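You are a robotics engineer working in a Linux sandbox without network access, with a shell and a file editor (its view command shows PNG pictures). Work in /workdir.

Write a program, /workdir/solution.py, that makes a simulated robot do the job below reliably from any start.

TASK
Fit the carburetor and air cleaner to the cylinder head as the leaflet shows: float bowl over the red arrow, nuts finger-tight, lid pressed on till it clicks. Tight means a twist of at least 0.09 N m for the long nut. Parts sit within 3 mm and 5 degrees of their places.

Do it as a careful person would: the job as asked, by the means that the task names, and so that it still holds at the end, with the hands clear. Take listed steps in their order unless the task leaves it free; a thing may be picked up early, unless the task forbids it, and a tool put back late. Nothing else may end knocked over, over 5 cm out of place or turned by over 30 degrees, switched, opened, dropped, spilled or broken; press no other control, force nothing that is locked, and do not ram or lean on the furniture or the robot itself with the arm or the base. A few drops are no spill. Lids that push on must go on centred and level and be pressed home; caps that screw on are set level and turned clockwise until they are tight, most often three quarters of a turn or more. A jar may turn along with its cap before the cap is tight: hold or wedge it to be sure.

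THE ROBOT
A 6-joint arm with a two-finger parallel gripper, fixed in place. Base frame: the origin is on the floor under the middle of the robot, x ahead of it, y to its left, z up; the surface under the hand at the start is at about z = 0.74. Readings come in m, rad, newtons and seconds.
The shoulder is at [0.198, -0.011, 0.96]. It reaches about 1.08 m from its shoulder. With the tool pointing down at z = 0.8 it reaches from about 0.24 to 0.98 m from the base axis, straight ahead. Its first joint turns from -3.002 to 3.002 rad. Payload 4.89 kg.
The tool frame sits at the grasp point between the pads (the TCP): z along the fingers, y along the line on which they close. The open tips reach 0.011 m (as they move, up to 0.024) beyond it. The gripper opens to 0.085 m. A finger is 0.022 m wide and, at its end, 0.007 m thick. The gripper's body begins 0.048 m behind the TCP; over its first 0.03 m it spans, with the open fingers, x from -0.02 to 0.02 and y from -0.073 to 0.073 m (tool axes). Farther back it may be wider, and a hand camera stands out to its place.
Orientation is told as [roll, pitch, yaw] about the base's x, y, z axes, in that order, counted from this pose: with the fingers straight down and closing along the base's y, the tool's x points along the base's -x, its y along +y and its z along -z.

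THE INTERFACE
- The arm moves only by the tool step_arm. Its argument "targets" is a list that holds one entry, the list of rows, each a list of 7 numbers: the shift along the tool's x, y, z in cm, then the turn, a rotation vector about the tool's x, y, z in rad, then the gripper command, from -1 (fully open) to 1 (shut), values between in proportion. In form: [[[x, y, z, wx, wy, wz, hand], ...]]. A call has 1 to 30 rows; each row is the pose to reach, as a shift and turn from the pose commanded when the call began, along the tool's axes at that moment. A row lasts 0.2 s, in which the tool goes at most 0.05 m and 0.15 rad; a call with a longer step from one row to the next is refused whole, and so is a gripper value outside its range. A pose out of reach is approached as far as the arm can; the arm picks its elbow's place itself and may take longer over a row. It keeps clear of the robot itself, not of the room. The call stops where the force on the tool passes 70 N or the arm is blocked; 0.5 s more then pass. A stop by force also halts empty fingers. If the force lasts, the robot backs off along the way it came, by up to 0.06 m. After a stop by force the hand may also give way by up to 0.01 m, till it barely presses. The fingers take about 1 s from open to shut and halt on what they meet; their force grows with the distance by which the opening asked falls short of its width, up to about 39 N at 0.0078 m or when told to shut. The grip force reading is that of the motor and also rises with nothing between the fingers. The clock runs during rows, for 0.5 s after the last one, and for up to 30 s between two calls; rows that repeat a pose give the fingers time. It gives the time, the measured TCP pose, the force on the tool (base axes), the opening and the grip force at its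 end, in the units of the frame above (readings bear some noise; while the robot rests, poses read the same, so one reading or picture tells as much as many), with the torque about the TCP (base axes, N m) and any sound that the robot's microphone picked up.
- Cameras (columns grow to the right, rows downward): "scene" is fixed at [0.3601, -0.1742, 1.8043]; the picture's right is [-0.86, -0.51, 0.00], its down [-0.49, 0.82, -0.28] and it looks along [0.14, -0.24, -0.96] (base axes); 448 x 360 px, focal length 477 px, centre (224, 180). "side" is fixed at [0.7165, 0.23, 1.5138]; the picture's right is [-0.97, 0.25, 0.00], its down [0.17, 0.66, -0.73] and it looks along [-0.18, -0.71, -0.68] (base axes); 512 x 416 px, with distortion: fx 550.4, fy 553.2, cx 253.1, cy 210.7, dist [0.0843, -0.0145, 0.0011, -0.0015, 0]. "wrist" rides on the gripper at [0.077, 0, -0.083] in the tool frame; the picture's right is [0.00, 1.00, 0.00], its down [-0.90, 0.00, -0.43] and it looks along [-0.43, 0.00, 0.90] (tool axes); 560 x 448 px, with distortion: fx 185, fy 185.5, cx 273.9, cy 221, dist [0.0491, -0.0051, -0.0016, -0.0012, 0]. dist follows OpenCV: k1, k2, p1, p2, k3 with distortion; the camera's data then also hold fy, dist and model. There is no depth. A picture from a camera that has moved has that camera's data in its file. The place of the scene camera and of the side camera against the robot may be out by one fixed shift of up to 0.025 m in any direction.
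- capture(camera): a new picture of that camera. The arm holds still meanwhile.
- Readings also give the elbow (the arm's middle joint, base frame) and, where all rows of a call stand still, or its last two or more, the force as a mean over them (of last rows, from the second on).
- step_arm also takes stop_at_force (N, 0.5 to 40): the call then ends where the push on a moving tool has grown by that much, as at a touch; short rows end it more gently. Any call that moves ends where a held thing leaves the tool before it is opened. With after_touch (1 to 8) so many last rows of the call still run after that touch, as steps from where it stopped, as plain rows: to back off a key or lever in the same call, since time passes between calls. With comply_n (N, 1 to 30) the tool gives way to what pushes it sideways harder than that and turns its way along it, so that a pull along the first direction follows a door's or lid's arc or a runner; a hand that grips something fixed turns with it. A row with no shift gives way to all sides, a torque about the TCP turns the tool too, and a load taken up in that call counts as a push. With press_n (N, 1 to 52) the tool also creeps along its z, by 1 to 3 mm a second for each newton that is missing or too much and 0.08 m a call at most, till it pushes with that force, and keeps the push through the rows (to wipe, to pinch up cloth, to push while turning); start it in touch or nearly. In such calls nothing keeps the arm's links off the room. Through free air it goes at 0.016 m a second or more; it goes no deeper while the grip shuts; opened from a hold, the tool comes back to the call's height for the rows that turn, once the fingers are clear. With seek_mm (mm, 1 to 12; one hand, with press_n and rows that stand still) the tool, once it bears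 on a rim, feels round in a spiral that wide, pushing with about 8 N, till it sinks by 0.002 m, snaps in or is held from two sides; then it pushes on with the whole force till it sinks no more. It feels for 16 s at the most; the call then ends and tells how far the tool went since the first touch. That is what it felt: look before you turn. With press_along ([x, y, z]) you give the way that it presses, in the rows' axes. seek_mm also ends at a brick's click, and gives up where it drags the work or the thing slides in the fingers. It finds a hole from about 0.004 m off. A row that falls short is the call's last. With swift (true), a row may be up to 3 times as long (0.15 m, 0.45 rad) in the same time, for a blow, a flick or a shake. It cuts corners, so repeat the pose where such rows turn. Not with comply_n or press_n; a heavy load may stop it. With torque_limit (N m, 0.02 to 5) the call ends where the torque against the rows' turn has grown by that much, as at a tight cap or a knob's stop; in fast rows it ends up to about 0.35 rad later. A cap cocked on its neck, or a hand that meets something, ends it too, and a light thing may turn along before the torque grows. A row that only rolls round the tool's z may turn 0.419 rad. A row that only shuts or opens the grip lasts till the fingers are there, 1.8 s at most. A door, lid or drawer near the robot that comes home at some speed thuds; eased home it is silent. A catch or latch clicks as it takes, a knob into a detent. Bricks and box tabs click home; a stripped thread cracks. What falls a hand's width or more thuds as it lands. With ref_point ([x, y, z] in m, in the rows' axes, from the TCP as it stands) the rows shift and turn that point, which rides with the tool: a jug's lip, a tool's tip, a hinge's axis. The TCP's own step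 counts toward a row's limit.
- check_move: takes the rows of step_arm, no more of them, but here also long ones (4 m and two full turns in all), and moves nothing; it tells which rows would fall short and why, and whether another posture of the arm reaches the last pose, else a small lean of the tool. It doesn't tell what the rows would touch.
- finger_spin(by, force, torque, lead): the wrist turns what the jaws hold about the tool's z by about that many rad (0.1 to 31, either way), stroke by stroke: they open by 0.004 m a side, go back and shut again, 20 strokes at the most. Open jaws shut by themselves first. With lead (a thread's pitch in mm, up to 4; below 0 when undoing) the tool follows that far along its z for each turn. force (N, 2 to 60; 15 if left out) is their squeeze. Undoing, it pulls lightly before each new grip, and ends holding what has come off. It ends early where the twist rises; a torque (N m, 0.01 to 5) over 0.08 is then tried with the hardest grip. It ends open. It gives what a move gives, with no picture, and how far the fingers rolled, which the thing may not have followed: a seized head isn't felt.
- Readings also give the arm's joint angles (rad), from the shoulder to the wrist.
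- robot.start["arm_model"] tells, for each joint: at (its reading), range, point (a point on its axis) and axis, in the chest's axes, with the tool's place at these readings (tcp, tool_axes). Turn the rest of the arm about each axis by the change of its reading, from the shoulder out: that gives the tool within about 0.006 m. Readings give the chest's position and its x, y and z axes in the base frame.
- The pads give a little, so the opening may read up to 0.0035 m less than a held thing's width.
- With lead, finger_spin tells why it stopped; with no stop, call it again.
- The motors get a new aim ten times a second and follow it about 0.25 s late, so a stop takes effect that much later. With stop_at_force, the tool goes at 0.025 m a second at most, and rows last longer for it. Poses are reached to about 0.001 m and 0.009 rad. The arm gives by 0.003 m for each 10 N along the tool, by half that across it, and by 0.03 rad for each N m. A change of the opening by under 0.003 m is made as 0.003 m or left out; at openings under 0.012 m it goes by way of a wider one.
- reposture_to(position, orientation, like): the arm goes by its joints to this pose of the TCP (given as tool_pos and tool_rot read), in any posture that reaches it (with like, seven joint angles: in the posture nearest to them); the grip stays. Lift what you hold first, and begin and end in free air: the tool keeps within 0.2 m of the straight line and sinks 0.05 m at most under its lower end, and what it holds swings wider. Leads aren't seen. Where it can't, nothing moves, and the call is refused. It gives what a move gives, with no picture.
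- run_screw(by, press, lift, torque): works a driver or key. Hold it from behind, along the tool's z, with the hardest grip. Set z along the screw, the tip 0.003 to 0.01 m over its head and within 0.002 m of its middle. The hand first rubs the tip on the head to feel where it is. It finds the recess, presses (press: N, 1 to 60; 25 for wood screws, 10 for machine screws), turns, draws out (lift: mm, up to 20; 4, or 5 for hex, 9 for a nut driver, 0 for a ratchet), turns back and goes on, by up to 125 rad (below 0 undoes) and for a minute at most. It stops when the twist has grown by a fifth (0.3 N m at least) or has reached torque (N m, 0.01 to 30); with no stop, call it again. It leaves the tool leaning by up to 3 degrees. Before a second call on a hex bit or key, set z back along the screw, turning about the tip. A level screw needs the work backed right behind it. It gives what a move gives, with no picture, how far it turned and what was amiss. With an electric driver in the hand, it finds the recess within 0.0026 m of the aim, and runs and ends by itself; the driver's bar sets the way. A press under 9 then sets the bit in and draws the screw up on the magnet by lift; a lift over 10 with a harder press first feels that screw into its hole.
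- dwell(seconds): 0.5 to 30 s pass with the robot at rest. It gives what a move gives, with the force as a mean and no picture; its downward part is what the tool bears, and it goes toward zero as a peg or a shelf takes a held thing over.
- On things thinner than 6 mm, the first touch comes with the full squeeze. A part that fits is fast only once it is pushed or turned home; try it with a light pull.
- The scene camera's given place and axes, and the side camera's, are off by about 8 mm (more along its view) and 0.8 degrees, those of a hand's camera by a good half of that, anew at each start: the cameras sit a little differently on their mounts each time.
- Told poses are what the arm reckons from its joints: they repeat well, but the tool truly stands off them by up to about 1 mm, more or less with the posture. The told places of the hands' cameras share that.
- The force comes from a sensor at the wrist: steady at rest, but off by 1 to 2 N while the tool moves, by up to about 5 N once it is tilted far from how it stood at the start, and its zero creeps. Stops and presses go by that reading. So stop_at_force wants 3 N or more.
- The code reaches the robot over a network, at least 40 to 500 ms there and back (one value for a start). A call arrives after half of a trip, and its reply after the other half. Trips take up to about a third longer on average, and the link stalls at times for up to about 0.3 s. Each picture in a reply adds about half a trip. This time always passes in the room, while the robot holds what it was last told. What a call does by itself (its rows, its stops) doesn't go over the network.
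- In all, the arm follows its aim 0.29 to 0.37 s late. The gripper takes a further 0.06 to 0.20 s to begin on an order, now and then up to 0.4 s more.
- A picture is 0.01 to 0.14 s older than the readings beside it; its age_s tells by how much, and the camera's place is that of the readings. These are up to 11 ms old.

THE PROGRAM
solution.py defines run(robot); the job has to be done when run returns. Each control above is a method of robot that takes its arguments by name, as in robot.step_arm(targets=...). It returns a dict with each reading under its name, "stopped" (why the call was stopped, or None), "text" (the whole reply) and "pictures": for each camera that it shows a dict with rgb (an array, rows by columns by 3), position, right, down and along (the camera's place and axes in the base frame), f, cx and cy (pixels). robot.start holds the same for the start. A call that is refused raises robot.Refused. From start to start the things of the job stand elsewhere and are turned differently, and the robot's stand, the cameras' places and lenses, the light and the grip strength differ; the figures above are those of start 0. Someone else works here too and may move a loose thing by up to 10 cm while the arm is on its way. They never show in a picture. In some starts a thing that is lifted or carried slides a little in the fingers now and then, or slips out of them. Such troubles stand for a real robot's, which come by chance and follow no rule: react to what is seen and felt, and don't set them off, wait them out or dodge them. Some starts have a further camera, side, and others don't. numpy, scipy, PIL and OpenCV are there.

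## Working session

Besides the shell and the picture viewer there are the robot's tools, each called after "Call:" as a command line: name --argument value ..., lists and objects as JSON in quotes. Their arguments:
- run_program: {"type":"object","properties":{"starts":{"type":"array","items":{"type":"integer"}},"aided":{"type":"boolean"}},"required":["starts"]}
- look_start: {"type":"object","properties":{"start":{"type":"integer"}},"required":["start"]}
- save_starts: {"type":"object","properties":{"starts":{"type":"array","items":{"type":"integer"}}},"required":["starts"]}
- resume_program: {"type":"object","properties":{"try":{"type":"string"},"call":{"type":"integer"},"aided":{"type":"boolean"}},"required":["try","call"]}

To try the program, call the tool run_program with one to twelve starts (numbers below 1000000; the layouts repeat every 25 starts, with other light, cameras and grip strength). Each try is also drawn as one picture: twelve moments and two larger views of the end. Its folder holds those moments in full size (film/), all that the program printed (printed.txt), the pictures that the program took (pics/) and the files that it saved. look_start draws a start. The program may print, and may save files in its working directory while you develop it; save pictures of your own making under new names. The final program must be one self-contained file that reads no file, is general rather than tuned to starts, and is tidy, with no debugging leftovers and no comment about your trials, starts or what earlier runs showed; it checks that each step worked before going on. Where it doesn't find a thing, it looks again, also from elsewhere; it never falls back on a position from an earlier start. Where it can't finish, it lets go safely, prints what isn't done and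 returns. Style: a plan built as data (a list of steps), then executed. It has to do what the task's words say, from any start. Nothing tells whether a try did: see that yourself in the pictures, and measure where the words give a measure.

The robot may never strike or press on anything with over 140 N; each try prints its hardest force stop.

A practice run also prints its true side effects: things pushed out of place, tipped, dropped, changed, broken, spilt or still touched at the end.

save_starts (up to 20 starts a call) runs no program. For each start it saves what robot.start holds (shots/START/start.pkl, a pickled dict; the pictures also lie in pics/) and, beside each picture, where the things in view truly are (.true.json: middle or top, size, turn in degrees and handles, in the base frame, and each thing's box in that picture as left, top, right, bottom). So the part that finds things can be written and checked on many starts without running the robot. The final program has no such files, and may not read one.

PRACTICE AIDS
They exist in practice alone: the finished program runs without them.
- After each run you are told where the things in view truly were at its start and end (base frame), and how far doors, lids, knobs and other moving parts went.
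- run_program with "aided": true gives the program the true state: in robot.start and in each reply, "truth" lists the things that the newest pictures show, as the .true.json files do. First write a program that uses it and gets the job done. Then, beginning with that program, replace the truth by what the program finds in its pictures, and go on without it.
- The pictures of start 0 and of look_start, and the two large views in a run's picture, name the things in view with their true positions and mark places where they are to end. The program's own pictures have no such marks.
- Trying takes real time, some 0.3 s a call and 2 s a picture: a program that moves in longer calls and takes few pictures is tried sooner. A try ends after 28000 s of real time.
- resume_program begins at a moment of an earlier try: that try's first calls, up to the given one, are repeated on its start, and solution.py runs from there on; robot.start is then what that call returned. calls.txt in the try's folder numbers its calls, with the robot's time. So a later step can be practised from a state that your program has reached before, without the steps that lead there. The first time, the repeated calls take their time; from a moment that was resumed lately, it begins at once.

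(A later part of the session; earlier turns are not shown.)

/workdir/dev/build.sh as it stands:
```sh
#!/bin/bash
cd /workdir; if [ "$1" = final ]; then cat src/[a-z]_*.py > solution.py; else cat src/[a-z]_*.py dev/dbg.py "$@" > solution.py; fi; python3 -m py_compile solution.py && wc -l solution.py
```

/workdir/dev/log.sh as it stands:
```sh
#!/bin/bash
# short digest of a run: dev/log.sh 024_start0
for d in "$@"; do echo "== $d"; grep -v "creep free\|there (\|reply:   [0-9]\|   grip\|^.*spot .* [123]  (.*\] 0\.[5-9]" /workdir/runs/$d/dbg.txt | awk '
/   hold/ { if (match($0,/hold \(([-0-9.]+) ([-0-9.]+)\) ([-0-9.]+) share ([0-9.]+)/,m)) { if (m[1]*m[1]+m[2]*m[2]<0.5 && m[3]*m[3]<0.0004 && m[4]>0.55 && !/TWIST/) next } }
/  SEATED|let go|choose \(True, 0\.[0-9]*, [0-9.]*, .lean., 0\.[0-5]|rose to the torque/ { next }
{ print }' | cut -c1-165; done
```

```bash
cd /workdir && dev/build.sh; dev/log.sh 060_start322 | cut -c1-170
```

```text
2065 solution.py
== 060_start322
[1219s p4] spot long nut 3  (548.8 -528.6 740.3) [0 0 153] 0.28 w9.3 /8.8 7s TRUE (550 -530 747) y-119 t91
[1252s p7] spot long nut 3 FALLEN (549.7 -530.8 739.0) [14 1 149] 0.50 w14.8 /14.6 40s TRUE (550 -530 747) y-119 t91
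[1311s p10] spot long nut 3 FALLEN (548.1 -530.7 739.5) [16 -0 151] 0.45 w13.8 /13.5 37s TRUE (550 -530 747) y-119 t91
[1408s p26] spot long nut 3 FALLEN (553.0 -525.6 740.5) [-47 7 147] 0.43 w13.7 /14.0 34s TRUE (550 -530 747) y-119 t91
[1467s p29] spot long nut 3 FALLEN (548.8 -530.5 739.2) [15 2 151] 0.41 w13.5 /13.1 34s TRUE (550 -530 747) y-119 t91
[1521s p32] spot long nut 3 FALLEN (612.1 -190.1 751.2) [-4 -0 -10] 0.27 w8.0 /8.9 34s TRUE (627 -314 890) y66 t0
[1581s p35] spot long nut 3 FALLEN (577.3 -129.8 753.8) [-13 5 -132] 0.30 w8.7 /9.3 41s TRUE (627 -314 890) y66 t0
[1620s p38] spot long nut 3 FALLEN (1058.5 -74.6 739.4) [-9 -5 -137] 0.35 w8.1 /9.1 29s TRUE (627 -314 890) y66 t0
[1653s p41] spot long nut 3 FALLEN (1096.5 -78.6 743.8) [-29 17 30] 0.23 w8.5 /8.8 35s TRUE (627 -314 890) y66 t0
[1761s p57] spot long nut 3 FALLEN (552.3 -526.0 739.9) [-43 6 149] 0.45 w14.3 /14.6 29s TRUE (550 -530 747) y-119 t91
[1819s p60] spot long nut 3 FALLEN (548.6 -530.6 738.8) [16 3 152] 0.45 w13.4 /13.3 34s TRUE (550 -530 747) y-119 t91
[1875s p63] spot long nut 3 FALLEN (170.5 -748.0 739.8) [-19 -11 41] 0.23 w7.3 /9.3 30s TRUE (550 -530 747) y-119 t91
[1934s p66] spot long nut 3 FALLEN (148.2 -693.1 739.9) [-7 1 -45] 0.16 w7.3 /7.8 37s TRUE (550 -530 747) y-119 t91
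[1991s p69] spot long nut 3 FALLEN (623.9 -277.9 769.4) [22 -86 -9] 0.36 w8.3 /11.2 32s TRUE (627 -314 890) y66 t0
[2043s p72] spot long nut 3 FALLEN (573.8 -300.3 873.6) [-1 30 45] 0.26 w11.7 /10.6 57s TRUE (627 -314 890) y66 t0
[2043s p72]   choose (False, 2.71, 0.014, 'lean', 0.28)
[2096s p75]   free place (521.1 -496.3 740.2) rv(0.000 0.000 2.585)
[2108s p75]     reply: stopped in row 2: touch as was asked; the co   (184.9 46.2 8.7) [1.5, 0.6, -0.4] 0.0139
[2108s p75]     creep TOUCH (184.9 46.2 8.7) 0.1 -0.1 0.5
[2142s p78] spot long nut 3  (521.7 -495.1 738.9) [-0 0 149] 0.49 w11.9 /10.2 7s TRUE (522 -497 747) y-121 t91
[2194s p83]     reply: stopped in row 2: touch as was asked; the co   (21.0 -0.1 149.0) [0.3, 3.9, 1.8] 0.0119
[2194s p83]     creep TOUCH (21.0 -0.1 149.0) 0.0 -0.2 0.2 0.5 0.4 0.1
[2196s p83]     reply: stopped in row 2: touch as was asked; the co   (20.9 -0.0 149.1) [0.7, 4.2, 1.7] 0.0119
[2196s p83]     creep TOUCH (20.9 -0.0 149.1) -0.3
```

Call:
run_program --starts '[401,403,406,411,412,413,414,415,416,417,418,419]' --aided true

```text
start 401: the program ran to its end; ended at 1590 s after 599 calls; force stops 0; side effects: none; picture: runs/061_start401/film.png
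truly, at the start (base frame, m): port gasket middle [0.72, 0.373, 0.755], turned -112.0 degrees; insulator block middle [0.895, 0.551, 0.747], turned -127.0 degrees; carburetor gasket middle [0.781, 0.349, 0.755], turned -112.0 degrees; carburetor middle [0.624, 0.369, 0.766], turned 27.0 degrees; spacer plate middle [0.841, 0.325, 0.756], turned -112.0 degrees; air cleaner base middle [0.595, 0.065, 0.746], turned 101.0 degrees; pleated filter middle [0.732, -0.135, 0.754], turned 63.0 degrees; foam pad middle [0.929, 0.019, 0.744], turned -144.0 degrees; long nut middle [0.856, 0.159, 0.747], turned 16.0 degrees; long nut middle [0.852, -0.066, 0.747], turned 75.0 degrees; air cleaner lid middle [0.955, -0.19, 0.761], turned -51.0 degrees
truly, at the end (base frame, m): port gasket middle [0.765, 0.2, 0.805], turned -90.0 degrees; insulator block middle [0.777, 0.2, 0.812], turned -90.0 degrees; carburetor gasket middle [0.765, 0.2, 0.82], turned -90.0 degrees; carburetor middle [0.752, 0.197, 0.847], turned -90.0 degrees; spacer plate middle [0.765, 0.2, 0.875], turned -90.0 degrees; air cleaner base middle [0.765, 0.2, 0.883], turned -90.0 degrees; pleated filter middle [0.765, 0.2, 0.895], turned 90.0 degrees; foam pad middle [0.765, 0.2, 0.913], turned -90.0 degrees; long nut middle [0.765, 0.179, 0.89], turned 169.0 degrees; long nut middle [0.765, 0.222, 0.89], turned 148.0 degrees; air cleaner lid middle [0.765, 0.2, 0.902], turned 90.0 degrees; gasket stand middle [0.78, 0.349, 0.747], turned -111.0 degrees; carburetor leaflet middle [1.113, 0.11, 0.873], turned -90.0 degrees
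port gasket: fitted
insulator block: fitted
carburetor gasket: fitted
carburetor: fitted
spacer plate: fitted
air cleaner base: fitted
long nut: fitted
long nut: fitted
pleated filter: fitted
foam pad: fitted
air cleaner lid: fitted

start 403: the program ran to its end; ended at 1507 s after 593 calls; force stops 0; side effects: none; picture: runs/061_start403/film.png
truly, at the start (base frame, m): port gasket middle [0.778, -0.296, 0.755], turned -136.0 degrees; insulator block middle [0.696, -0.248, 0.747], turned -14.0 degrees; carburetor gasket middle [0.823, -0.343, 0.755], turned -136.0 degrees; carburetor middle [0.936, -0.221, 0.766], turned 31.0 degrees; spacer plate middle [0.869, -0.39, 0.756], turned -136.0 degrees; air cleaner base middle [0.481, -0.584, 0.746], turned 105.0 degrees; pleated filter middle [0.252, -0.679, 0.754], turned -84.0 degrees; foam pad middle [0.279, -0.446, 0.744], turned -13.0 degrees; long nut middle [0.433, -0.829, 0.747], turned 43.0 degrees; long nut middle [0.441, -0.71, 0.747], turned -10.0 degrees; air cleaner lid middle [0.515, -0.875, 0.761], turned -138.0 degrees
truly, at the end (base frame, m): port gasket middle [0.683, -0.399, 0.805], turned -134.0 degrees; insulator block middle [0.691, -0.409, 0.812], turned -135.0 degrees; carburetor gasket middle [0.683, -0.4, 0.82], turned -135.0 degrees; carburetor middle [0.672, -0.393, 0.847], turned -135.0 degrees; spacer plate middle [0.683, -0.399, 0.875], turned -134.0 degrees; air cleaner base middle [0.682, -0.4, 0.883], turned -135.0 degrees; pleated filter middle [0.683, -0.4, 0.895], turned 45.0 degrees; foam pad middle [0.683, -0.399, 0.913], turned 45.0 degrees; long nut middle [0.667, -0.415, 0.89], turned 126.0 degrees; long nut middle [0.698, -0.384,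 0.89], turned 93.0 degrees; air cleaner lid middle [0.682, -0.4, 0.902], turned 45.0 degrees; gasket stand middle [0.823, -0.343, 0.747], turned -136.0 degrees; carburetor leaflet middle [0.794, -0.691, 0.873], turned -130.0 degrees
port gasket: fitted
insulator block: fitted
carburetor gasket: fitted
carburetor: fitted
spacer plate: fitted
air cleaner base: fitted
long nut: fitted
long nut: fitted
pleated filter: fitted
foam pad: fitted
air cleaner lid: fitted

start 406: the program ran to its end; ended at 2011 s after 788 calls; force stops 0; side effects: none; picture: runs/061_start406/film.png
truly, at the start (base frame, m): port gasket middle [0.711, 0.475, 0.755], turned -94.0 degrees; insulator block middle [0.538, 0.426, 0.747], turned -31.0 degrees; carburetor gasket middle [0.776, 0.471, 0.755], turned -94.0 degrees; carburetor middle [0.912, 0.569, 0.766], turned 169.0 degrees; spacer plate middle [0.841, 0.467, 0.756], turned -94.0 degrees; air cleaner base middle [0.536, 0.251, 0.746], turned 123.0 degrees; pleated filter middle [0.831, -0.071, 0.754], turned 112.0 degrees; foam pad middle [0.66, 0.145, 0.744], turned 72.0 degrees; long nut middle [0.832, 0.366, 0.747], turned -140.0 degrees; long nut middle [0.731, -0.03, 0.747], turned -112.0 degrees; air cleaner lid middle [0.879, 0.073, 0.761], turned -79.0 degrees
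truly, at the end (base frame, m): port gasket middle [0.715, 0.35, 0.805], turned -90.0 degrees; insulator block middle [0.727, 0.349, 0.812], turned -90.0 degrees; carburetor gasket middle [0.715, 0.351, 0.82], turned -89.0 degrees; carburetor middle [0.702, 0.348, 0.847], turned -91.0 degrees; spacer plate middle [0.715, 0.349, 0.875], turned -90.0 degrees; air cleaner base middle [0.715, 0.35, 0.883], turned -90.0 degrees; pleated filter middle [0.715, 0.349, 0.895], turned -90.0 degrees; foam pad middle [0.715, 0.35, 0.913], turned 90.0 degrees; long nut middle [0.715, 0.329, 0.89], turned -179.0 degrees; long nut middle [0.715, 0.372, 0.89], turned -179.0 degrees; air cleaner lid middle [0.715, 0.35, 0.902], turned 90.0 degrees; gasket stand middle [0.775, 0.471, 0.747], turned -94.0 degrees; carburetor leaflet middle [1.059, 0.27, 0.873], turned -90.0 degrees
port gasket: fitted
insulator block: fitted
carburetor gasket: fitted
carburetor: fitted
spacer plate: fitted
air cleaner base: fitted
long nut: fitted
long nut: it is no longer where it was seen
long nut: fitted
pleated filter: fitted
foam pad: fitted
air cleaner lid: fitted

start 411: the program ran to its end; ended at 1731 s after 702 calls; force stops 0; side effects: none; picture: runs/061_start411/film.png
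truly, at the start (base frame, m): port gasket middle [0.398, 0.589, 0.755], turned -35.0 degrees; insulator block middle [0.285, 0.688, 0.747], turned 2.0 degrees; carburetor gasket middle [0.435, 0.642, 0.755], turned -35.0 degrees; carburetor middle [0.38, 0.834, 0.766], turned 131.0 degrees; spacer plate middle [0.473, 0.695, 0.756], turned -35.0 degrees; air cleaner base middle [0.649, 0.257, 0.746], turned -149.0 degrees; pleated filter middle [0.786, 0.22, 0.754], turned 142.0 degrees; foam pad middle [0.546, 0.594, 0.744], turned 148.0 degrees; long nut middle [0.705, 0.384, 0.747], turned 127.0 degrees; long nut middle [0.61, 0.452, 0.747], turned 145.0 degrees; air cleaner lid middle [0.809, 0.354, 0.761], turned -49.0 degrees
truly, at the end (base frame, m): port gasket middle [0.47, 0.47, 0.805], turned -45.0 degrees; insulator block middle [0.478, 0.479, 0.812], turned -45.0 degrees; carburetor gasket middle [0.471, 0.471, 0.82], turned -45.0 degrees; carburetor middle [0.464, 0.46, 0.847], turned -45.0 degrees; spacer plate middle [0.471, 0.471, 0.875], turned -45.0 degrees; air cleaner base middle [0.47, 0.47, 0.883], turned 136.0 degrees; pleated filter middle [0.47, 0.47, 0.895], turned 135.0 degrees; foam pad middle [0.471, 0.471, 0.913], turned 135.0 degrees; long nut middle [0.485, 0.455, 0.89], turned 169.0 degrees; long nut middle [0.455, 0.485, 0.89], turned 147.0 degrees; air cleaner lid middle [0.47, 0.47, 0.902], turned -44.0 degrees; gasket stand middle [0.435, 0.641, 0.747], turned -35.0 degrees; carburetor leaflet middle [0.788, 0.642, 0.873], turned -43.0 degrees
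port gasket: fitted
insulator block: fitted
carburetor gasket: fitted
carburetor: fitted
spacer plate: fitted
air cleaner base: fitted
long nut: it is not seen where it was gripped
long nut: it is not seen where it was gripped
long nut: it is not seen where it was gripped
long nut: fitted
long nut: it is no longer where it was seen
long nut: fitted
pleated filter: fitted
foam pad: fitted
air cleaner lid: fitted

start 412: the program ran to its end; ended at 1416 s after 531 calls; force stops 0; side effects: none; picture: runs/061_start412/film.png
truly, at the start (base frame, m): port gasket middle [0.742, -0.188, 0.755], turned -116.0 degrees; insulator block middle [0.852, -0.099, 0.747], turned -125.0 degrees; carburetor gasket middle [0.8, -0.217, 0.755], turned -116.0 degrees; carburetor middle [0.93, -0.33, 0.766], turned -7.0 degrees; spacer plate middle [0.858, -0.246, 0.756], turned -116.0 degrees; air cleaner base middle [0.715, -0.404, 0.746], turned 1.0 degrees; pleated filter middle [0.251, -0.549, 0.754], turned -5.0 degrees; foam pad middle [0.399, -0.545, 0.744], turned 135.0 degrees; long nut middle [0.355, -0.639, 0.747], turned 58.0 degrees; long nut middle [0.377, -0.702, 0.747], turned -148.0 degrees; air cleaner lid middle [0.501, -0.426, 0.761], turned 75.0 degrees
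truly, at the end (base frame, m): port gasket middle [0.647, -0.293, 0.805], turned -135.0 degrees; insulator block middle [0.655, -0.302, 0.812], turned -135.0 degrees; carburetor gasket middle [0.648, -0.293, 0.82], turned -135.0 degrees; carburetor middle [0.637, -0.286, 0.847], turned -136.0 degrees; spacer plate middle [0.648, -0.293, 0.875], turned -135.0 degrees; air cleaner base middle [0.647, -0.293, 0.883], turned 45.0 degrees; pleated filter middle [0.647, -0.293, 0.895], turned 45.0 degrees; foam pad middle [0.647, -0.294, 0.913], turned -135.0 degrees; long nut middle [0.632, -0.309, 0.89], turned 93.0 degrees; long nut middle [0.662, -0.278, 0.89], turned 89.0 degrees; air cleaner lid middle [0.647, -0.293, 0.902], turned -135.0 degrees; gasket stand middle [0.8, -0.216, 0.747], turned -117.0 degrees; carburetor leaflet middle [0.791, -0.627, 0.873], turned -139.0 degrees
port gasket: fitted
insulator block: fitted
carburetor gasket: fitted
carburetor: fitted
spacer plate: fitted
air cleaner base: fitted
long nut: fitted
long nut: fitted
pleated filter: fitted
foam pad: fitted
air cleaner lid: fitted

start 413: the program ran to its end; ended at 1527 s after 550 calls; force stops 0; side effects: none; picture: runs/061_start413/film.png
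truly, at the start (base frame, m): port gasket middle [0.773, -0.223, 0.755], turned -136.0 degrees; insulator block middle [0.713, -0.376, 0.747], turned 110.0 degrees; carburetor gasket middle [0.818, -0.27, 0.755], turned -136.0 degrees; carburetor middle [0.744, -0.04, 0.766], turned 18.0 degrees; spacer plate middle [0.864, -0.316, 0.756], turned -136.0 degrees; air cleaner base middle [0.523, -0.469, 0.746], turned 88.0 degrees; pleated filter middle [0.638, -0.546, 0.754], turned -103.0 degrees; foam pad middle [0.394, -0.296, 0.744], turned -142.0 degrees; long nut middle [0.431, -0.541, 0.747], turned -161.0 degrees; long nut middle [0.335, -0.426, 0.747], turned 75.0 degrees; air cleaner lid middle [0.501, -0.629, 0.761], turned 125.0 degrees
truly, at the end (base frame, m): port gasket middle [0.647, -0.293, 0.805], turned -136.0 degrees; insulator block middle [0.656, -0.302, 0.812], turned -136.0 degrees; carburetor gasket middle [0.647, -0.293, 0.82], turned -135.0 degrees; carburetor middle [0.636, -0.287, 0.847], turned -135.0 degrees; spacer plate middle [0.647, -0.293, 0.875], turned -136.0 degrees; air cleaner base middle [0.647, -0.294, 0.883], turned -135.0 degrees; pleated filter middle [0.647, -0.294, 0.895], turned 44.0 degrees; foam pad middle [0.647, -0.293, 0.913], turned 45.0 degrees; long nut middle [0.662, -0.278, 0.89], turned 79.0 degrees; long nut middle [0.632, -0.309, 0.89], turned 96.0 degrees; air cleaner lid middle [0.647, -0.294, 0.902], turned -135.0 degrees; gasket stand middle [0.818, -0.269, 0.747], turned -136.0 degrees; carburetor leaflet middle [0.837, -0.581, 0.873], turned -137.0 degrees
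port gasket: fitted
insulator block: fitted
carburetor gasket: fitted
carburetor: fitted
spacer plate: fitted
air cleaner base: fitted
long nut: fitted
long nut: fitted
pleated filter: fitted
foam pad: fitted
air cleaner lid: fitted

start 414: the program ran to its end; ended at 1454 s after 630 calls; force stops 0; side effects: none; picture: runs/061_start414/film.png
truly, at the start (base frame, m): port gasket middle [0.771, 0.479, 0.755], turned -114.0 degrees; insulator block middle [0.587, 0.471, 0.747], turned -44.0 degrees; carburetor gasket middle [0.83, 0.452, 0.755], turned -114.0 degrees; carburetor middle [0.844, 0.237, 0.766], turned -50.0 degrees; spacer plate middle [0.889, 0.426, 0.756], turned -114.0 degrees; air cleaner base middle [0.595, 0.19, 0.746], turned -82.0 degrees; pleated filter middle [0.84, -0.159, 0.754], turned 172.0 degrees; foam pad middle [0.799, 0.065, 0.744], turned 156.0 degrees; long nut middle [0.784, -0.037, 0.747], turned -106.0 degrees; long nut middle [0.654, 0.068, 0.747], turned -157.0 degrees; air cleaner lid middle [0.593, -0.087, 0.761], turned -175.0 degrees
truly, at the end (base frame, m): port gasket middle [0.715, 0.299, 0.805], turned -91.0 degrees; insulator block middle [0.728, 0.3, 0.812], turned -90.0 degrees; carburetor gasket middle [0.715, 0.299, 0.82], turned -90.0 degrees; carburetor middle [0.703, 0.297, 0.847], turned -91.0 degrees; spacer plate middle [0.715, 0.299, 0.876], turned 90.0 degrees; air cleaner base middle [0.716, 0.299, 0.884], turned 90.0 degrees; pleated filter middle [0.716, 0.299, 0.896], turned -90.0 degrees; foam pad middle [0.715, 0.299, 0.914], turned -90.0 degrees; long nut middle [0.715, 0.321, 0.891], turned -120.0 degrees; long nut middle [0.715, 0.278, 0.891], turned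 -137.0 degrees; air cleaner lid middle [0.716, 0.299, 0.904], turned -90.0 degrees; gasket stand middle [0.83, 0.453, 0.747], turned -114.0 degrees; carburetor leaflet middle [1.062, 0.212, 0.873], turned -91.0 degrees
port gasket: fitted
insulator block: fitted
carburetor gasket: fitted
carburetor: it slipped in the fingers
carburetor: fitted
spacer plate: fitted
air cleaner base: it slipped in the fingers
air cleaner base: fitted
long nut: fitted
long nut: fitted
pleated filter: fitted
foam pad: fitted
air cleaner lid: fitted

start 415: the program ran to its end; ended at 1667 s after 681 calls; force stops 0; side effects: none; picture: runs/061_start415/film.png
truly, at the start (base frame, m): port gasket middle [0.701, -0.355, 0.755], turned -153.0 degrees; insulator block middle [0.577, -0.29, 0.747], turned -17.0 degrees; carburetor gasket middle [0.73, -0.412, 0.755], turned -153.0 degrees; carburetor middle [0.518, -0.647, 0.766], turned 30.0 degrees; spacer plate middle [0.759, -0.47, 0.756], turned -153.0 degrees; air cleaner base middle [0.328, -0.644, 0.746], turned 12.0 degrees; pleated filter middle [0.415, -0.328, 0.754], turned -167.0 degrees; foam pad middle [0.505, -0.886, 0.744], turned 97.0 degrees; long nut middle [0.481, -0.573, 0.747], turned 134.0 degrees; long nut middle [0.357, -0.773, 0.747], turned -164.0 degrees; air cleaner lid middle [0.216, -0.823, 0.761], turned -65.0 degrees
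truly, at the end (base frame, m): port gasket middle [0.541, -0.471, 0.805], turned -136.0 degrees; insulator block middle [0.55, -0.479, 0.812], turned -135.0 degrees; carburetor gasket middle [0.541, -0.471, 0.82], turned -136.0 degrees; carburetor middle [0.53, -0.464, 0.847], turned -136.0 degrees; spacer plate middle [0.541, -0.471, 0.875], turned -136.0 degrees; air cleaner base middle [0.541, -0.47, 0.883], turned -135.0 degrees; pleated filter middle [0.541, -0.47, 0.895], turned 45.0 degrees; foam pad middle [0.541, -0.471, 0.913], turned -135.0 degrees; long nut middle [0.526, -0.485, 0.89], turned 94.0 degrees; long nut middle [0.556, -0.455, 0.891], turned 127.0 degrees; air cleaner lid middle [0.541, -0.47, 0.902], turned -135.0 degrees; gasket stand middle [0.73, -0.412, 0.747], turned -153.0 degrees; carburetor leaflet middle [0.748, -0.695, 0.873], turned -139.0 degrees
port gasket: fitted
insulator block: fitted
carburetor gasket: fitted
carburetor: fitted
spacer plate: fitted
air cleaner base: fitted
long nut: fitted
long nut: fitted
pleated filter: fitted
foam pad: it slipped in the fingers
foam pad: it slipped in the fingers
foam pad: fitted
air cleaner lid: fitted

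start 416: the program ran to its end; ended at 1750 s after 764 calls; force stops 0; side effects: none; picture: runs/061_start416/film.png
truly, at the start (base frame, m): port gasket middle [0.604, 0.558, 0.755], turned -82.0 degrees; insulator block middle [0.468, 0.536, 0.747], turned -24.0 degrees; carburetor gasket middle [0.669, 0.566, 0.755], turned -82.0 degrees; carburetor middle [0.5, 0.695, 0.766], turned 37.0 degrees; spacer plate middle [0.733, 0.575, 0.756], turned -82.0 degrees; air cleaner base middle [0.52, 0.25, 0.746], turned 131.0 degrees; pleated filter middle [0.746, 0.324, 0.754], turned -60.0 degrees; foam pad middle [0.579, -0.081, 0.744], turned 47.0 degrees; long nut middle [0.549, 0.115, 0.747], turned -48.0 degrees; long nut middle [0.669, 0.278, 0.747], turned 44.0 degrees; air cleaner lid middle [0.729, 0.03, 0.761], turned 4.0 degrees
truly, at the end (base frame, m): port gasket middle [0.565, 0.399, 0.805], turned -89.0 degrees; insulator block middle [0.578, 0.4, 0.812], turned -89.0 degrees; carburetor gasket middle [0.565, 0.4, 0.82], turned -91.0 degrees; carburetor middle [0.553, 0.397, 0.847], turned -90.0 degrees; spacer plate middle [0.565, 0.399, 0.875], turned -90.0 degrees; air cleaner base middle [0.566, 0.399, 0.883], turned -90.0 degrees; pleated filter middle [0.566, 0.4, 0.895], turned 90.0 degrees; foam pad middle [0.566, 0.399, 0.913], turned 90.0 degrees; long nut middle [0.565, 0.421, 0.89], turned 140.0 degrees; long nut middle [0.565, 0.378, 0.89], turned 156.0 degrees; air cleaner lid middle [0.566, 0.399, 0.902], turned 90.0 degrees; gasket stand middle [0.668, 0.566, 0.747], turned -82.0 degrees; carburetor leaflet middle [0.909, 0.32, 0.873], turned -90.0 degrees
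port gasket: fitted
insulator block: fitted
carburetor gasket: fitted
carburetor: fitted
spacer plate: fitted
air cleaner base: fitted
long nut: fitted
long nut: fitted
pleated filter: fitted
foam pad: it does not go on
foam pad: it slipped in the fingers
foam pad: fitted
air cleaner lid: fitted

start 417: the program ran to its end; ended at 1497 s after 631 calls; force stops 0; side effects: none; picture: runs/061_start417/film.png
truly, at the start (base frame, m): port gasket middle [0.819, -0.284, 0.755], turned -161.0 degrees; insulator block middle [0.763, -0.536, 0.747], turned 26.0 degrees; carburetor gasket middle [0.84, -0.346, 0.755], turned -161.0 degrees; carburetor middle [0.635, -0.36, 0.766], turned 149.0 degrees; spacer plate middle [0.861, -0.407, 0.756], turned -161.0 degrees; air cleaner base middle [0.409, -0.592, 0.746], turned -39.0 degrees; pleated filter middle [0.267, -0.646, 0.754], turned 178.0 degrees; foam pad middle [0.612, -0.592, 0.744], turned -23.0 degrees; long nut middle [0.855, -0.575, 0.747], turned 131.0 degrees; long nut middle [0.597, -0.742, 0.747], turned -22.0 degrees; air cleaner lid middle [0.547, -0.908, 0.761], turned -126.0 degrees
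truly, at the end (base frame, m): port gasket middle [0.683, -0.471, 0.805], turned -134.0 degrees; insulator block middle [0.691, -0.479, 0.812], turned -135.0 degrees; carburetor gasket middle [0.683, -0.47, 0.82], turned -136.0 degrees; carburetor middle [0.671, -0.464, 0.847], turned -135.0 degrees; spacer plate middle [0.683, -0.471, 0.875], turned -135.0 degrees; air cleaner base middle [0.682, -0.47, 0.883], turned -135.0 degrees; pleated filter middle [0.682, -0.47, 0.895], turned 45.0 degrees; foam pad middle [0.682, -0.471, 0.913], turned 45.0 degrees; long nut middle [0.667, -0.485, 0.89], turned 127.0 degrees; long nut middle [0.698, -0.455, 0.89], turned 98.0 degrees; air cleaner lid middle [0.682, -0.47, 0.902], turned -136.0 degrees; gasket stand middle [0.84, -0.345, 0.747], turned -161.0 degrees; carburetor leaflet middle [0.869, -0.77, 0.873], turned -135.0 degrees
port gasket: fitted
insulator block: fitted
carburetor gasket: fitted
carburetor: fitted
spacer plate: fitted
air cleaner base: fitted
long nut: fitted
long nut: fitted
pleated filter: fitted
foam pad: fitted
air cleaner lid: fitted

start 418: the program ran to its end; ended at 1615 s after 625 calls; force stops 0; side effects: none; picture: runs/061_start418/film.png
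truly, at the start (base frame, m): port gasket middle [0.725, 0.297, 0.755], turned -59.0 degrees; insulator block middle [0.582, 0.239, 0.747], turned 170.0 degrees; carburetor gasket middle [0.781, 0.331, 0.755], turned -59.0 degrees; carburetor middle [0.828, 0.12, 0.766], turned -157.0 degrees; spacer plate middle [0.836, 0.364, 0.756], turned -59.0 degrees; air cleaner base middle [0.768, 0.013, 0.746], turned -9.0 degrees; pleated filter middle [0.529, -0.251, 0.754], turned 154.0 degrees; foam pad middle [0.546, -0.11, 0.744], turned 68.0 degrees; long nut middle [0.531, -0.018, 0.747], turned -163.0 degrees; long nut middle [0.636, -0.115, 0.747], turned 172.0 degrees; air cleaner lid middle [0.89, -0.237, 0.761], turned -52.0 degrees
truly, at the end (base frame, m): port gasket middle [0.715, 0.15, 0.805], turned -90.0 degrees; insulator block middle [0.727, 0.149, 0.812], turned -90.0 degrees; carburetor gasket middle [0.715, 0.15, 0.82], turned -90.0 degrees; carburetor middle [0.703, 0.147, 0.847], turned -90.0 degrees; spacer plate middle [0.716, 0.15, 0.875], turned -90.0 degrees; air cleaner base middle [0.715, 0.149, 0.883], turned 90.0 degrees; pleated filter middle [0.715, 0.149, 0.895], turned -90.0 degrees; foam pad middle [0.716, 0.149, 0.913], turned -90.0 degrees; long nut middle [0.715, 0.172, 0.89], turned 128.0 degrees; long nut middle [0.715, 0.129, 0.89], turned 125.0 degrees; air cleaner lid middle [0.715, 0.149, 0.902], turned 90.0 degrees; gasket stand middle [0.781, 0.33, 0.747], turned -59.0 degrees; carburetor leaflet middle [1.059, 0.07, 0.873], turned -90.0 degrees
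port gasket: fitted
insulator block: fitted
carburetor gasket: fitted
carburetor: fitted
spacer plate: fitted
air cleaner base: fitted
long nut: fitted
long nut: fitted
pleated filter: fitted
foam pad: fitted
air cleaner lid: it slipped in the fingers
air cleaner lid: fitted

start 419: the program ran to its end; ended at 1258 s after 534 calls; force stops 0; side effects: none; picture: runs/061_start419/film.png
truly, at the start (base frame, m): port gasket middle [0.859, -0.223, 0.755], turned -133.0 degrees; insulator block middle [0.894, -0.035, 0.747], turned -15.0 degrees; carburetor gasket middle [0.906, -0.268, 0.755], turned -133.0 degrees; carburetor middle [0.826, -0.341, 0.766], turned -102.0 degrees; spacer plate middle [0.953, -0.312, 0.756], turned -133.0 degrees; air cleaner base middle [0.572, -0.53, 0.746], turned -50.0 degrees; pleated filter middle [0.672, -0.6, 0.754], turned -146.0 degrees; foam pad middle [0.787, -0.484, 0.744], turned 11.0 degrees; long nut middle [0.394, -0.269, 0.747], turned -166.0 degrees; long nut middle [0.652, -0.521, 0.747], turned -131.0 degrees; air cleaner lid middle [0.532, -0.689, 0.761], turned -81.0 degrees
truly, at the end (base frame, m): port gasket middle [0.718, -0.294, 0.805], turned -135.0 degrees; insulator block middle [0.726, -0.302, 0.812], turned -134.0 degrees; carburetor gasket middle [0.717, -0.293, 0.82], turned 46.0 degrees; carburetor middle [0.707, -0.287, 0.847], turned -136.0 degrees; spacer plate middle [0.717, -0.293, 0.875], turned 45.0 degrees; air cleaner base middle [0.718, -0.293, 0.883], turned 45.0 degrees; pleated filter middle [0.718, -0.292, 0.895], turned -135.0 degrees; foam pad middle [0.717, -0.294, 0.913], turned 45.0 degrees; long nut middle [0.733, -0.278, 0.89], turned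 124.0 degrees; long nut middle [0.703, -0.309, 0.89], turned 137.0 degrees; air cleaner lid middle [0.718, -0.293, 0.902], turned 45.0 degrees; gasket stand middle [0.906, -0.268, 0.747], turned -133.0 degrees; carburetor leaflet middle [0.904, -0.593, 0.873], turned -135.0 degrees
port gasket: fitted
insulator block: fitted
carburetor gasket: fitted
carburetor: fitted
spacer plate: fitted
air cleaner base: fitted
long nut: fitted
long nut: fitted
pleated filter: fitted
foam pad: fitted
air cleaner lid: fitted
```

```bash
cd /workdir; dev/log.sh 061_start406 061_start411 061_start414 061_start416 | cut -c1-175 | grep -v "snap\|stopped in row [0-9]: touch as was asked.*(-\?[0-9]\.[0-9] -\?[0-9]\.[0-9] "
```

```text
== 061_start406
[82s p12] SURVEY [-2.044 -2.507 -1.284  2.597 -8.247 11.047] 0.7398 (714.4 348.9 739.2) rv(-0.001 0.000 -1.571) 0.78 13 missing []
[217s p27]     creep TOUCH (0.1 -0.4 133.6) -0.5 -0.1 -0.4
[270s p32]     creep TOUCH (0.2 0.4 1.0) 0.0 -0.1 2.4
[334s p40]   choose (False, 2.71, 0.0588, 'lean', 0.79)
[363s p43]   free place (593.1 495.0 739.8) rv(0.000 0.000 2.948)
[378s p43]     creep TOUCH (-146.2 -122.0 0.1) -0.1 0.2 2.3
[734s p81]   NOT SEATED long nut (-21.6 0.1 165.5) rv(3.115 0.386 0.004) 0.73 
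[734s p81]   choose (False, 2.33, 0.014, 'lean', 0.7) RESCUE (13.8 1.6 9.7) slope -0.02
[784s p84]   free place (592.1 370.1 758.5) rv(0.000 0.000 1.336)
[835s p87] spot long nut 3  (608.8 364.2 739.5) [0 -0 64] 0.36 w10.5 /8.4 6s TRUE (608 365 747) y155 t91
[863s p90] spot long nut 3 FALLEN (605.8 364.8 740.9) [18 1 64] 0.56 w16.5 /16.4 43s TRUE (608 365 747) y155 t91
[919s p93] spot long nut 3 FALLEN (602.1 366.9 744.9) [77 0 66] 0.47 w15.4 /15.1 32s TRUE (608 365 747) y155 t91
[1030s p110] spot long nut 3 FALLEN (606.4 365.4 740.2) [16 -1 63] 0.53 w15.6 /15.4 33s TRUE (608 365 747) y155 t91
[1085s p113] spot long nut 3 FALLEN (602.1 366.9 745.0) [77 0 66] 0.53 w15.5 /15.2 34s TRUE (608 365 747) y155 t91
[1394s p125]   choose (True, 1.2, 0.0138, 'lean', 0.39)
[1416s p126]     reply: stopped in row 7: touch as was asked; the co   (825.3 359.9 794.2) [-0.8, 1.5, -2.6] 0.0276
[1418s p126] !! TROUBLE take it is no longer where it was seen
[1418s p126]   recover long nut  (824.0 359.7 812.8)
[1449s p129]   choose (False, 2.02, 0.0182, 'lean', 0.0)
[1480s p132]   free place (832.1 330.1 740.4) rv(0.000 0.000 2.271)
[1577s p140]     creep TOUCH (21.4 -0.2 147.8) 0.2 -0.2 0.0 0.0 0.1 2.4
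[1875s p158]    hold (0.1 1.0) -0.005 share 0.79 0.79 n=108 TRUE (1.5 0.1 4.8) tilt 0
[1883s p159]    hold (-0.0 1.2) -0.005 share 0.78 0.79 n=108 TRUE (0.9 -0.7 5.0) tilt 0
[1892s p160]    hold (-0.1 1.2) -0.001 share 0.81 0.81 n=108 TRUE (0.9 -0.8 4.6) tilt 0
[1996s p171]     reply: stopped in row 5: touch as was asked; the co   (714.8 347.7 948.3) [-1.0, 1.2, 0.0] 0.0308
[2001s p171]     reply: stopped in row 4: the held thing left the to   (715.2 347.8 971.3) [-1.2, 1.0, -1.1] 0.0301
== 061_start411
[81s p12] SURVEY [ 5.161 -5.302  0.817 -3.277 -4.728 -0.469] 0.7405 (469.5 471.4 740.0) rv(0.002 -0.000 -0.784) 0.76 13 missing []
[602s p70]    hold (0.0 0.0) 0.000 share 0.20 0.30 n=90 TRUE (0.4 -0.3 7.5) tilt 1
[602s p70] !! TROUBLE set_on it is not seen where it was gripped
[602s p70]   recover long nut held (465.7 467.0 921.5)
[607s p70]   free place (368.5 525.5 741.0) rv(0.000 0.000 0.524)
[715s p78]    hold (0.0 -0.0) 0.000 share 0.29 0.32 n=91 TRUE (0.7 -0.2 7.7) tilt 0
[715s p78] !! TROUBLE set_on it is not seen where it was gripped
[715s p78]   recover long nut held (465.6 466.9 920.2)
[719s p78]   free place (368.5 525.5 741.0) rv(0.000 0.000 0.522)
[826s p86]    hold (0.0 -0.0) 0.000 share 0.25 0.31 n=91 TRUE (0.8 0.6 7.4) tilt 0
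[826s p86] !! TROUBLE set_on it is not seen where it was gripped
[826s p86]   recover long nut held (465.0 467.4 921.4)
[831s p86]   free place (368.5 525.5 741.0) rv(0.000 0.000 0.469)
[953s p94]     creep TOUCH (-21.3 -0.1 147.1) 0.0 0.4 0.2 0.4 0.2 2.6
[955s p94]     creep TOUCH (-21.3 -0.1 147.1) -2.5
[1210s p103]    NOT THERE (702.5 385.5 740.5) rv(0.000 -0.000 -0.918) 0.11 TRUE (726 454 747) y118 t93
[1213s p103] !! TROUBLE take it is no longer where it was seen
[1213s p103]   recover long nut  (698.1 393.5 813.9)
[1599s p129]    hold (0.0 1.0) -0.000 share 0.87 0.88 n=106 TRUE (-0.3 0.1 4.5) tilt 0
[1606s p130]    hold (-0.0 1.1) -0.000 share 0.86 0.86 n=106 TRUE (-1.3 -0.3 4.3) tilt 0
[1618s p131]    hold (-0.1 1.2) -0.000 share 0.88 0.88 n=106 TRUE (-0.7 -0.4 4.2) tilt 0
[1715s p142]     reply: stopped in row 5: touch as was asked; the co   (469.1 471.4 949.0) [0.9, 0.8, 1.1] 0.03
== 061_start414
[79s p12] SURVEY [-2.467 -1.966 -1.036 -3.859  5.221 -3.056] 0.7401 (714.7 299.5 739.3) rv(0.001 -0.001 -1.571) 0.80 13 missing []
[324s p42]     reply: stopped in row 5: the held thing left the to   (52.0 136.8 45.2) [-0.2, -0.7, -1.4] 0.0483
[324s p42] !! TROUBLE move it slipped in the fingers
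[324s p42]   recover carburetor held (850.9 247.2 839.7)
[348s p45] spot carburetor 3 FALLEN (854.5 251.1 740.0) [-0 0 -47] 0.70 w31.8 /29.4 128s TRUE (848 241 766) y-47 t0
[401s p48] spot carburetor 4 FALLEN (854.9 251.1 740.0) [-0 -0 -47] 0.65 w41.3 /38.4 132s TRUE (848 241 766) y-47 t0
[600s p68]     reply: stopped in row 5: the held thing left the to thud  (40.7 -91.3 164.2) [-0.5, -1.9, -0.8] 0.0473
[600s p68] !! TROUBLE move it slipped in the fingers
[600s p68]   recover air cleaner base held (623.1 259.2 930.0)
[618s p71] spot air cleaner base 3 FALLEN (404.1 290.3 737.1) [1 -0 76] 0.69 w25.3 /16.4 35s TRUE (407 290 746) y76 t0
[672s p74] spot air cleaner base 4 FALLEN (406.2 289.2 739.5) [-0 0 77] 0.62 w32.1 /23.2 36s TRUE (407 290 746) y76 t0
[740s p79]     creep TOUCH (-0.2 0.3 138.0) 0.0 3.3
[840s p89]     reply: stopped in row 2: touch as was asked; the co   (-22.2 -0.1 148.0) [-2.1, 0.4, -2.7] 0.0135
[840s p89]     creep TOUCH (-22.2 -0.1 148.0) -0.1 0.4 0.5 0.1 -0.2 -0.2
[1028s p96] spot long nut 3  (653.6 68.6 740.4) [-0 0 23] 0.45 w11.6 /9.2 7s TRUE (654 68 747) y-157 t93
[1083s p101]     creep TOUCH (21.5 -0.3 147.8) 0.4 0.3 0.4 0.1 -0.1 2.5
[1278s p111]     creep TOUCH (0.6 1.0 150.1) 0.4 0.4 0.1 3.3
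[1293s p112]     creep TOUCH (0.3 0.6 142.7) 0.5
[1334s p120]    hold (0.0 1.0) -0.001 share 0.87 0.87 n=126 TRUE (-0.1 -0.4 4.4) tilt 0
[1343s p121]    hold (0.1 0.8) 0.002 share 0.86 0.86 n=126 TRUE (-0.2 1.0 4.2) tilt 0
[1354s p121]     creep TOUCH (0.3 -0.4 170.8) 1.4 4.4
[1354s p122]    hold (0.1 0.8) -0.002 share 0.85 0.85 n=126 TRUE (0.1 0.8 4.1) tilt 0
[1414s p130]     creep TOUCH (-0.0 0.6 143.8) 0.0
[1439s p133]     reply: stopped in row 4: touch as was asked; the co   (715.6 298.3 949.9) [-0.7, -0.6, -2.6] 0.0297
== 061_start416
[76s p12] SURVEY [-1.182  5.472  7.081 -3.129 -2.056  5.631] 0.7398 (565.7 398.9 739.0) rv(0.000 0.000 -1.572) 0.77 13 missing []
[269s p35]     creep TOUCH (0.3 0.5 135.0) 0.2 2.8
[311s p40] spot carburetor 2  (490.8 702.7 739.3) [-0 0 37] 0.44 w15.5 /7.5 3s TRUE (500 695 766) y37 t0
[418s p53]    hold (-0.2 -0.1) 0.015 share 0.51 0.75 n=194 TWIST [ 0.2  0.9 -3.8] TRUE (0.7 0.4 3.2) tilt 2
[542s p66] spot long nut 3  (549.8 114.3 740.1) [-0 -0 132] 0.47 w8.8 /8.4 7s TRUE (549 115 747) y-48 t93
[593s p71]     creep TOUCH (-21.8 -0.5 148.6) 0.1 -0.3 -0.3 -0.1 -0.6 2.2
[1128s p93]    hold (0.0 1.9) 0.002 share 0.85 0.85 n=137 TRUE (-0.6 -0.9 13.9) tilt 0
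[1138s p93]     creep TOUCH (-0.1 0.8 147.4) -0.7 -0.8 -0.5 2.1 3.5
[1140s p94]    hold (-0.2 2.7) 0.028 share 0.85 0.85 n=137 TRUE (0.1 -0.6 15.3) tilt 2
[1150s p94]     creep TOUCH (0.6 1.0 147.8) 0.5 0.4 0.5 1.3 1.4
[1153s p95]    hold (-0.1 2.7) 0.030 share 0.85 0.85 n=137 TRUE (0.4 -0.2 15.0) tilt 1
[1162s p95]     creep TOUCH (1.1 1.0 147.8) -0.3 -0.2 -0.3 0.6 4.3
[1165s p96]    hold (-0.2 2.7) 0.037 share 0.78 0.79 n=137 TRUE (-0.4 -0.7 15.3) tilt 1
[1179s p97]    hold (-0.0 2.6) 0.037 share 0.77 0.77 n=137 TRUE (-0.6 -0.9 14.5) tilt 1
[1221s p104]    hold (0.8 -0.6) 0.006 share 0.65 0.71 n=137 TRUE (1.2 0.3 -2.4) tilt 0
[1230s p105]    hold (1.2 -1.9) 0.014 share 0.70 0.73 n=137 TRUE (1.9 0.1 -3.2) tilt 0
[1235s p105]     creep TOUCH (0.2 0.2 177.7) -0.3 2.9
[1237s p106]    hold (1.4 -2.6) 0.017 share 0.74 0.75 n=137 TRUE (2.5 1.0 -4.4) tilt 0
[1242s p106]     creep TOUCH (0.4 -0.1 178.5) 2.0 1.1
[1244s p107]    hold (1.5 -3.3) 0.020 share 0.74 0.75 n=137 TRUE (2.8 0.7 -4.7) tilt 0
[1248s p107]     creep TOUCH (0.5 -0.1 179.1) 3.4
[1250s p108]    hold (1.6 -3.6) 0.025 share 0.74 0.74 n=137 TRUE (2.9 0.6 -5.4) tilt 0
[1255s p108]     creep TOUCH (-0.7 0.3 179.4) 0.1
[1257s p109]    hold (1.8 -3.9) 0.030 share 0.73 0.74 n=137 TRUE (2.9 0.1 -5.2) tilt 0
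[1262s p109]     creep TOUCH (-0.1 0.8 179.5) 0.7
[1263s p110]    hold (1.9 -4.0) 0.031 share 0.73 0.74 n=137 TRUE (3.2 0.4 -5.7) tilt 0
[1267s p110]     creep TOUCH (-0.1 -1.3 179.9) 0.2
[1268s p111]    hold (1.8 -4.1) 0.031 share 0.65 0.66 n=137 TRUE (3.0 0.6 -5.7) tilt 0
[1272s p111]     creep TOUCH (0.9 1.4 179.5) 0.4
[1274s p112]    hold (1.9 -4.2) 0.033 share 0.71 0.71 n=137 TRUE (3.2 1.2 -5.8) tilt 0
[1278s p112]     creep TOUCH (-0.9 -0.8 179.6) 3.8
[1279s p113]    hold (1.9 -4.2) 0.028 share 0.70 0.70 n=137 TRUE (3.2 1.1 -5.6) tilt 0
[1283s p113]     creep TOUCH (1.2 -0.9 179.8) 0.3
[1285s p114]    hold (1.8 -4.3) 0.028 share 0.72 0.72 n=137 TRUE (2.3 1.1 -5.8) tilt 0
[1289s p114]     creep TOUCH (-0.7 0.6 179.7) 0.2
[1290s p115]    hold (1.9 -4.2) 0.033 share 0.73 0.74 n=137 TRUE (2.7 0.3 -5.7) tilt 0
[1294s p115]     creep TOUCH (1.7 -0.2 179.7) 0.8
[1296s p116]    hold (1.9 -4.3) 0.034 share 0.72 0.72 n=137 TRUE (2.9 0.4 -5.5) tilt 0
[1300s p116]     creep TOUCH (-2.0 0.5 179.7) 0.3
[1301s p117]    hold (1.8 -4.3) 0.033 share 0.72 0.73 n=137 TRUE (2.2 1.0 -5.5) tilt 0
[1305s p117]     creep TOUCH (0.1 1.3 179.6) -0.1
[1307s p118]    hold (1.9 -4.3) 0.036 share 0.74 0.74 n=137 TRUE (3.5 1.0 -5.8) tilt 0
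[1311s p118]     creep TOUCH (-0.1 -1.8 179.6) 3.0
[1311s p118] !! TROUBLE set_on it does not go on
[1311s p118]   recover foam pad held (563.6 400.4 937.4)
[1314s p118]   free place (570.6 233.9 742.1) rv(0.000 0.000 1.570)
[1325s p118]     reply: stopped in row 14: touch as was asked; the c   (164.9 5.2 10.4) [0.1, -0.1, 0.0] 0.0348
[1348s p121] spot foam pad 3 FALLEN (571.0 236.0 738.5) [-1 -0 90] 0.92 w19.6 /3.5 12s TRUE (570 237 744) y90 t0
[1385s p124] spot foam pad 4 FALLEN (571.0 236.0 738.6) [1 0 -90] 0.86 w26.1 /10.0 17s TRUE (570 237 744) y90 t0
[1422s p128]    hold (0.0 1.2) -0.005 share 0.89 0.89 n=104 TRUE (-0.8 -1.0 4.6) tilt 0
[1427s p128]     reply: stopped in row 5: the held thing left the to thud  (55.7 1.9 207.3) [0.9, 0.0, 0.3] 0.0319
[1427s p128] !! TROUBLE move it slipped in the fingers
[1427s p128]   recover foam pad held (567.6 343.7 970.1)
[1450s p131] spot foam pad 3 FALLEN (566.3 284.6 759.9) [31 12 -83] 0.72 w15.2 /9.7 15s TRUE (563 284 765) y97 t33
[1488s p134] spot foam pad 4 FALLEN (566.3 284.6 760.1) [-31 -12 97] 0.69 w20.9 /9.0 17s TRUE (563 284 765) y97 t33
[1488s p134]   choose (False, 2.64, 0.044, 'lean', 0.54) RESCUE (5.4 0.0 19.1) slope -0.5
[1526s p137]   free place (570.6 233.9 743.7) rv(0.000 0.000 1.160)
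[1538s p137]     reply: stopped in row 2: touch as was asked; the co   (164.9 5.5 8.0) [0.3, -0.2, 0.7] 0.0343
[1538s p137]     creep TOUCH (164.9 5.5 8.0) 0.1
[1558s p140] spot foam pad 3 FALLEN (571.0 234.1 739.9) [-1 0 67] 0.98 w20.8 /3.8 12s TRUE (571 235 744) y67 t0
[1595s p143] spot foam pad 4 FALLEN (571.0 234.1 738.9) [0 -0 -113] 0.89 w26.7 /12.1 17s TRUE (571 235 744) y67 t0
[1632s p147]    hold (0.1 1.2) -0.004 share 0.84 0.84 n=110 TRUE (-0.8 -0.6 4.5) tilt 0
[1639s p148]    hold (0.0 1.2) -0.004 share 0.83 0.83 n=110 TRUE (-0.6 -0.6 5.0) tilt 0
[1649s p149]    hold (-0.0 1.1) -0.003 share 0.77 0.77 n=110 TRUE (-0.5 -0.1 4.3) tilt 0
[1736s p160]     reply: stopped in row 4: touch as was asked; the co   (566.7 398.5 948.2) [0.8, 0.3, 0.9] 0.0304
```

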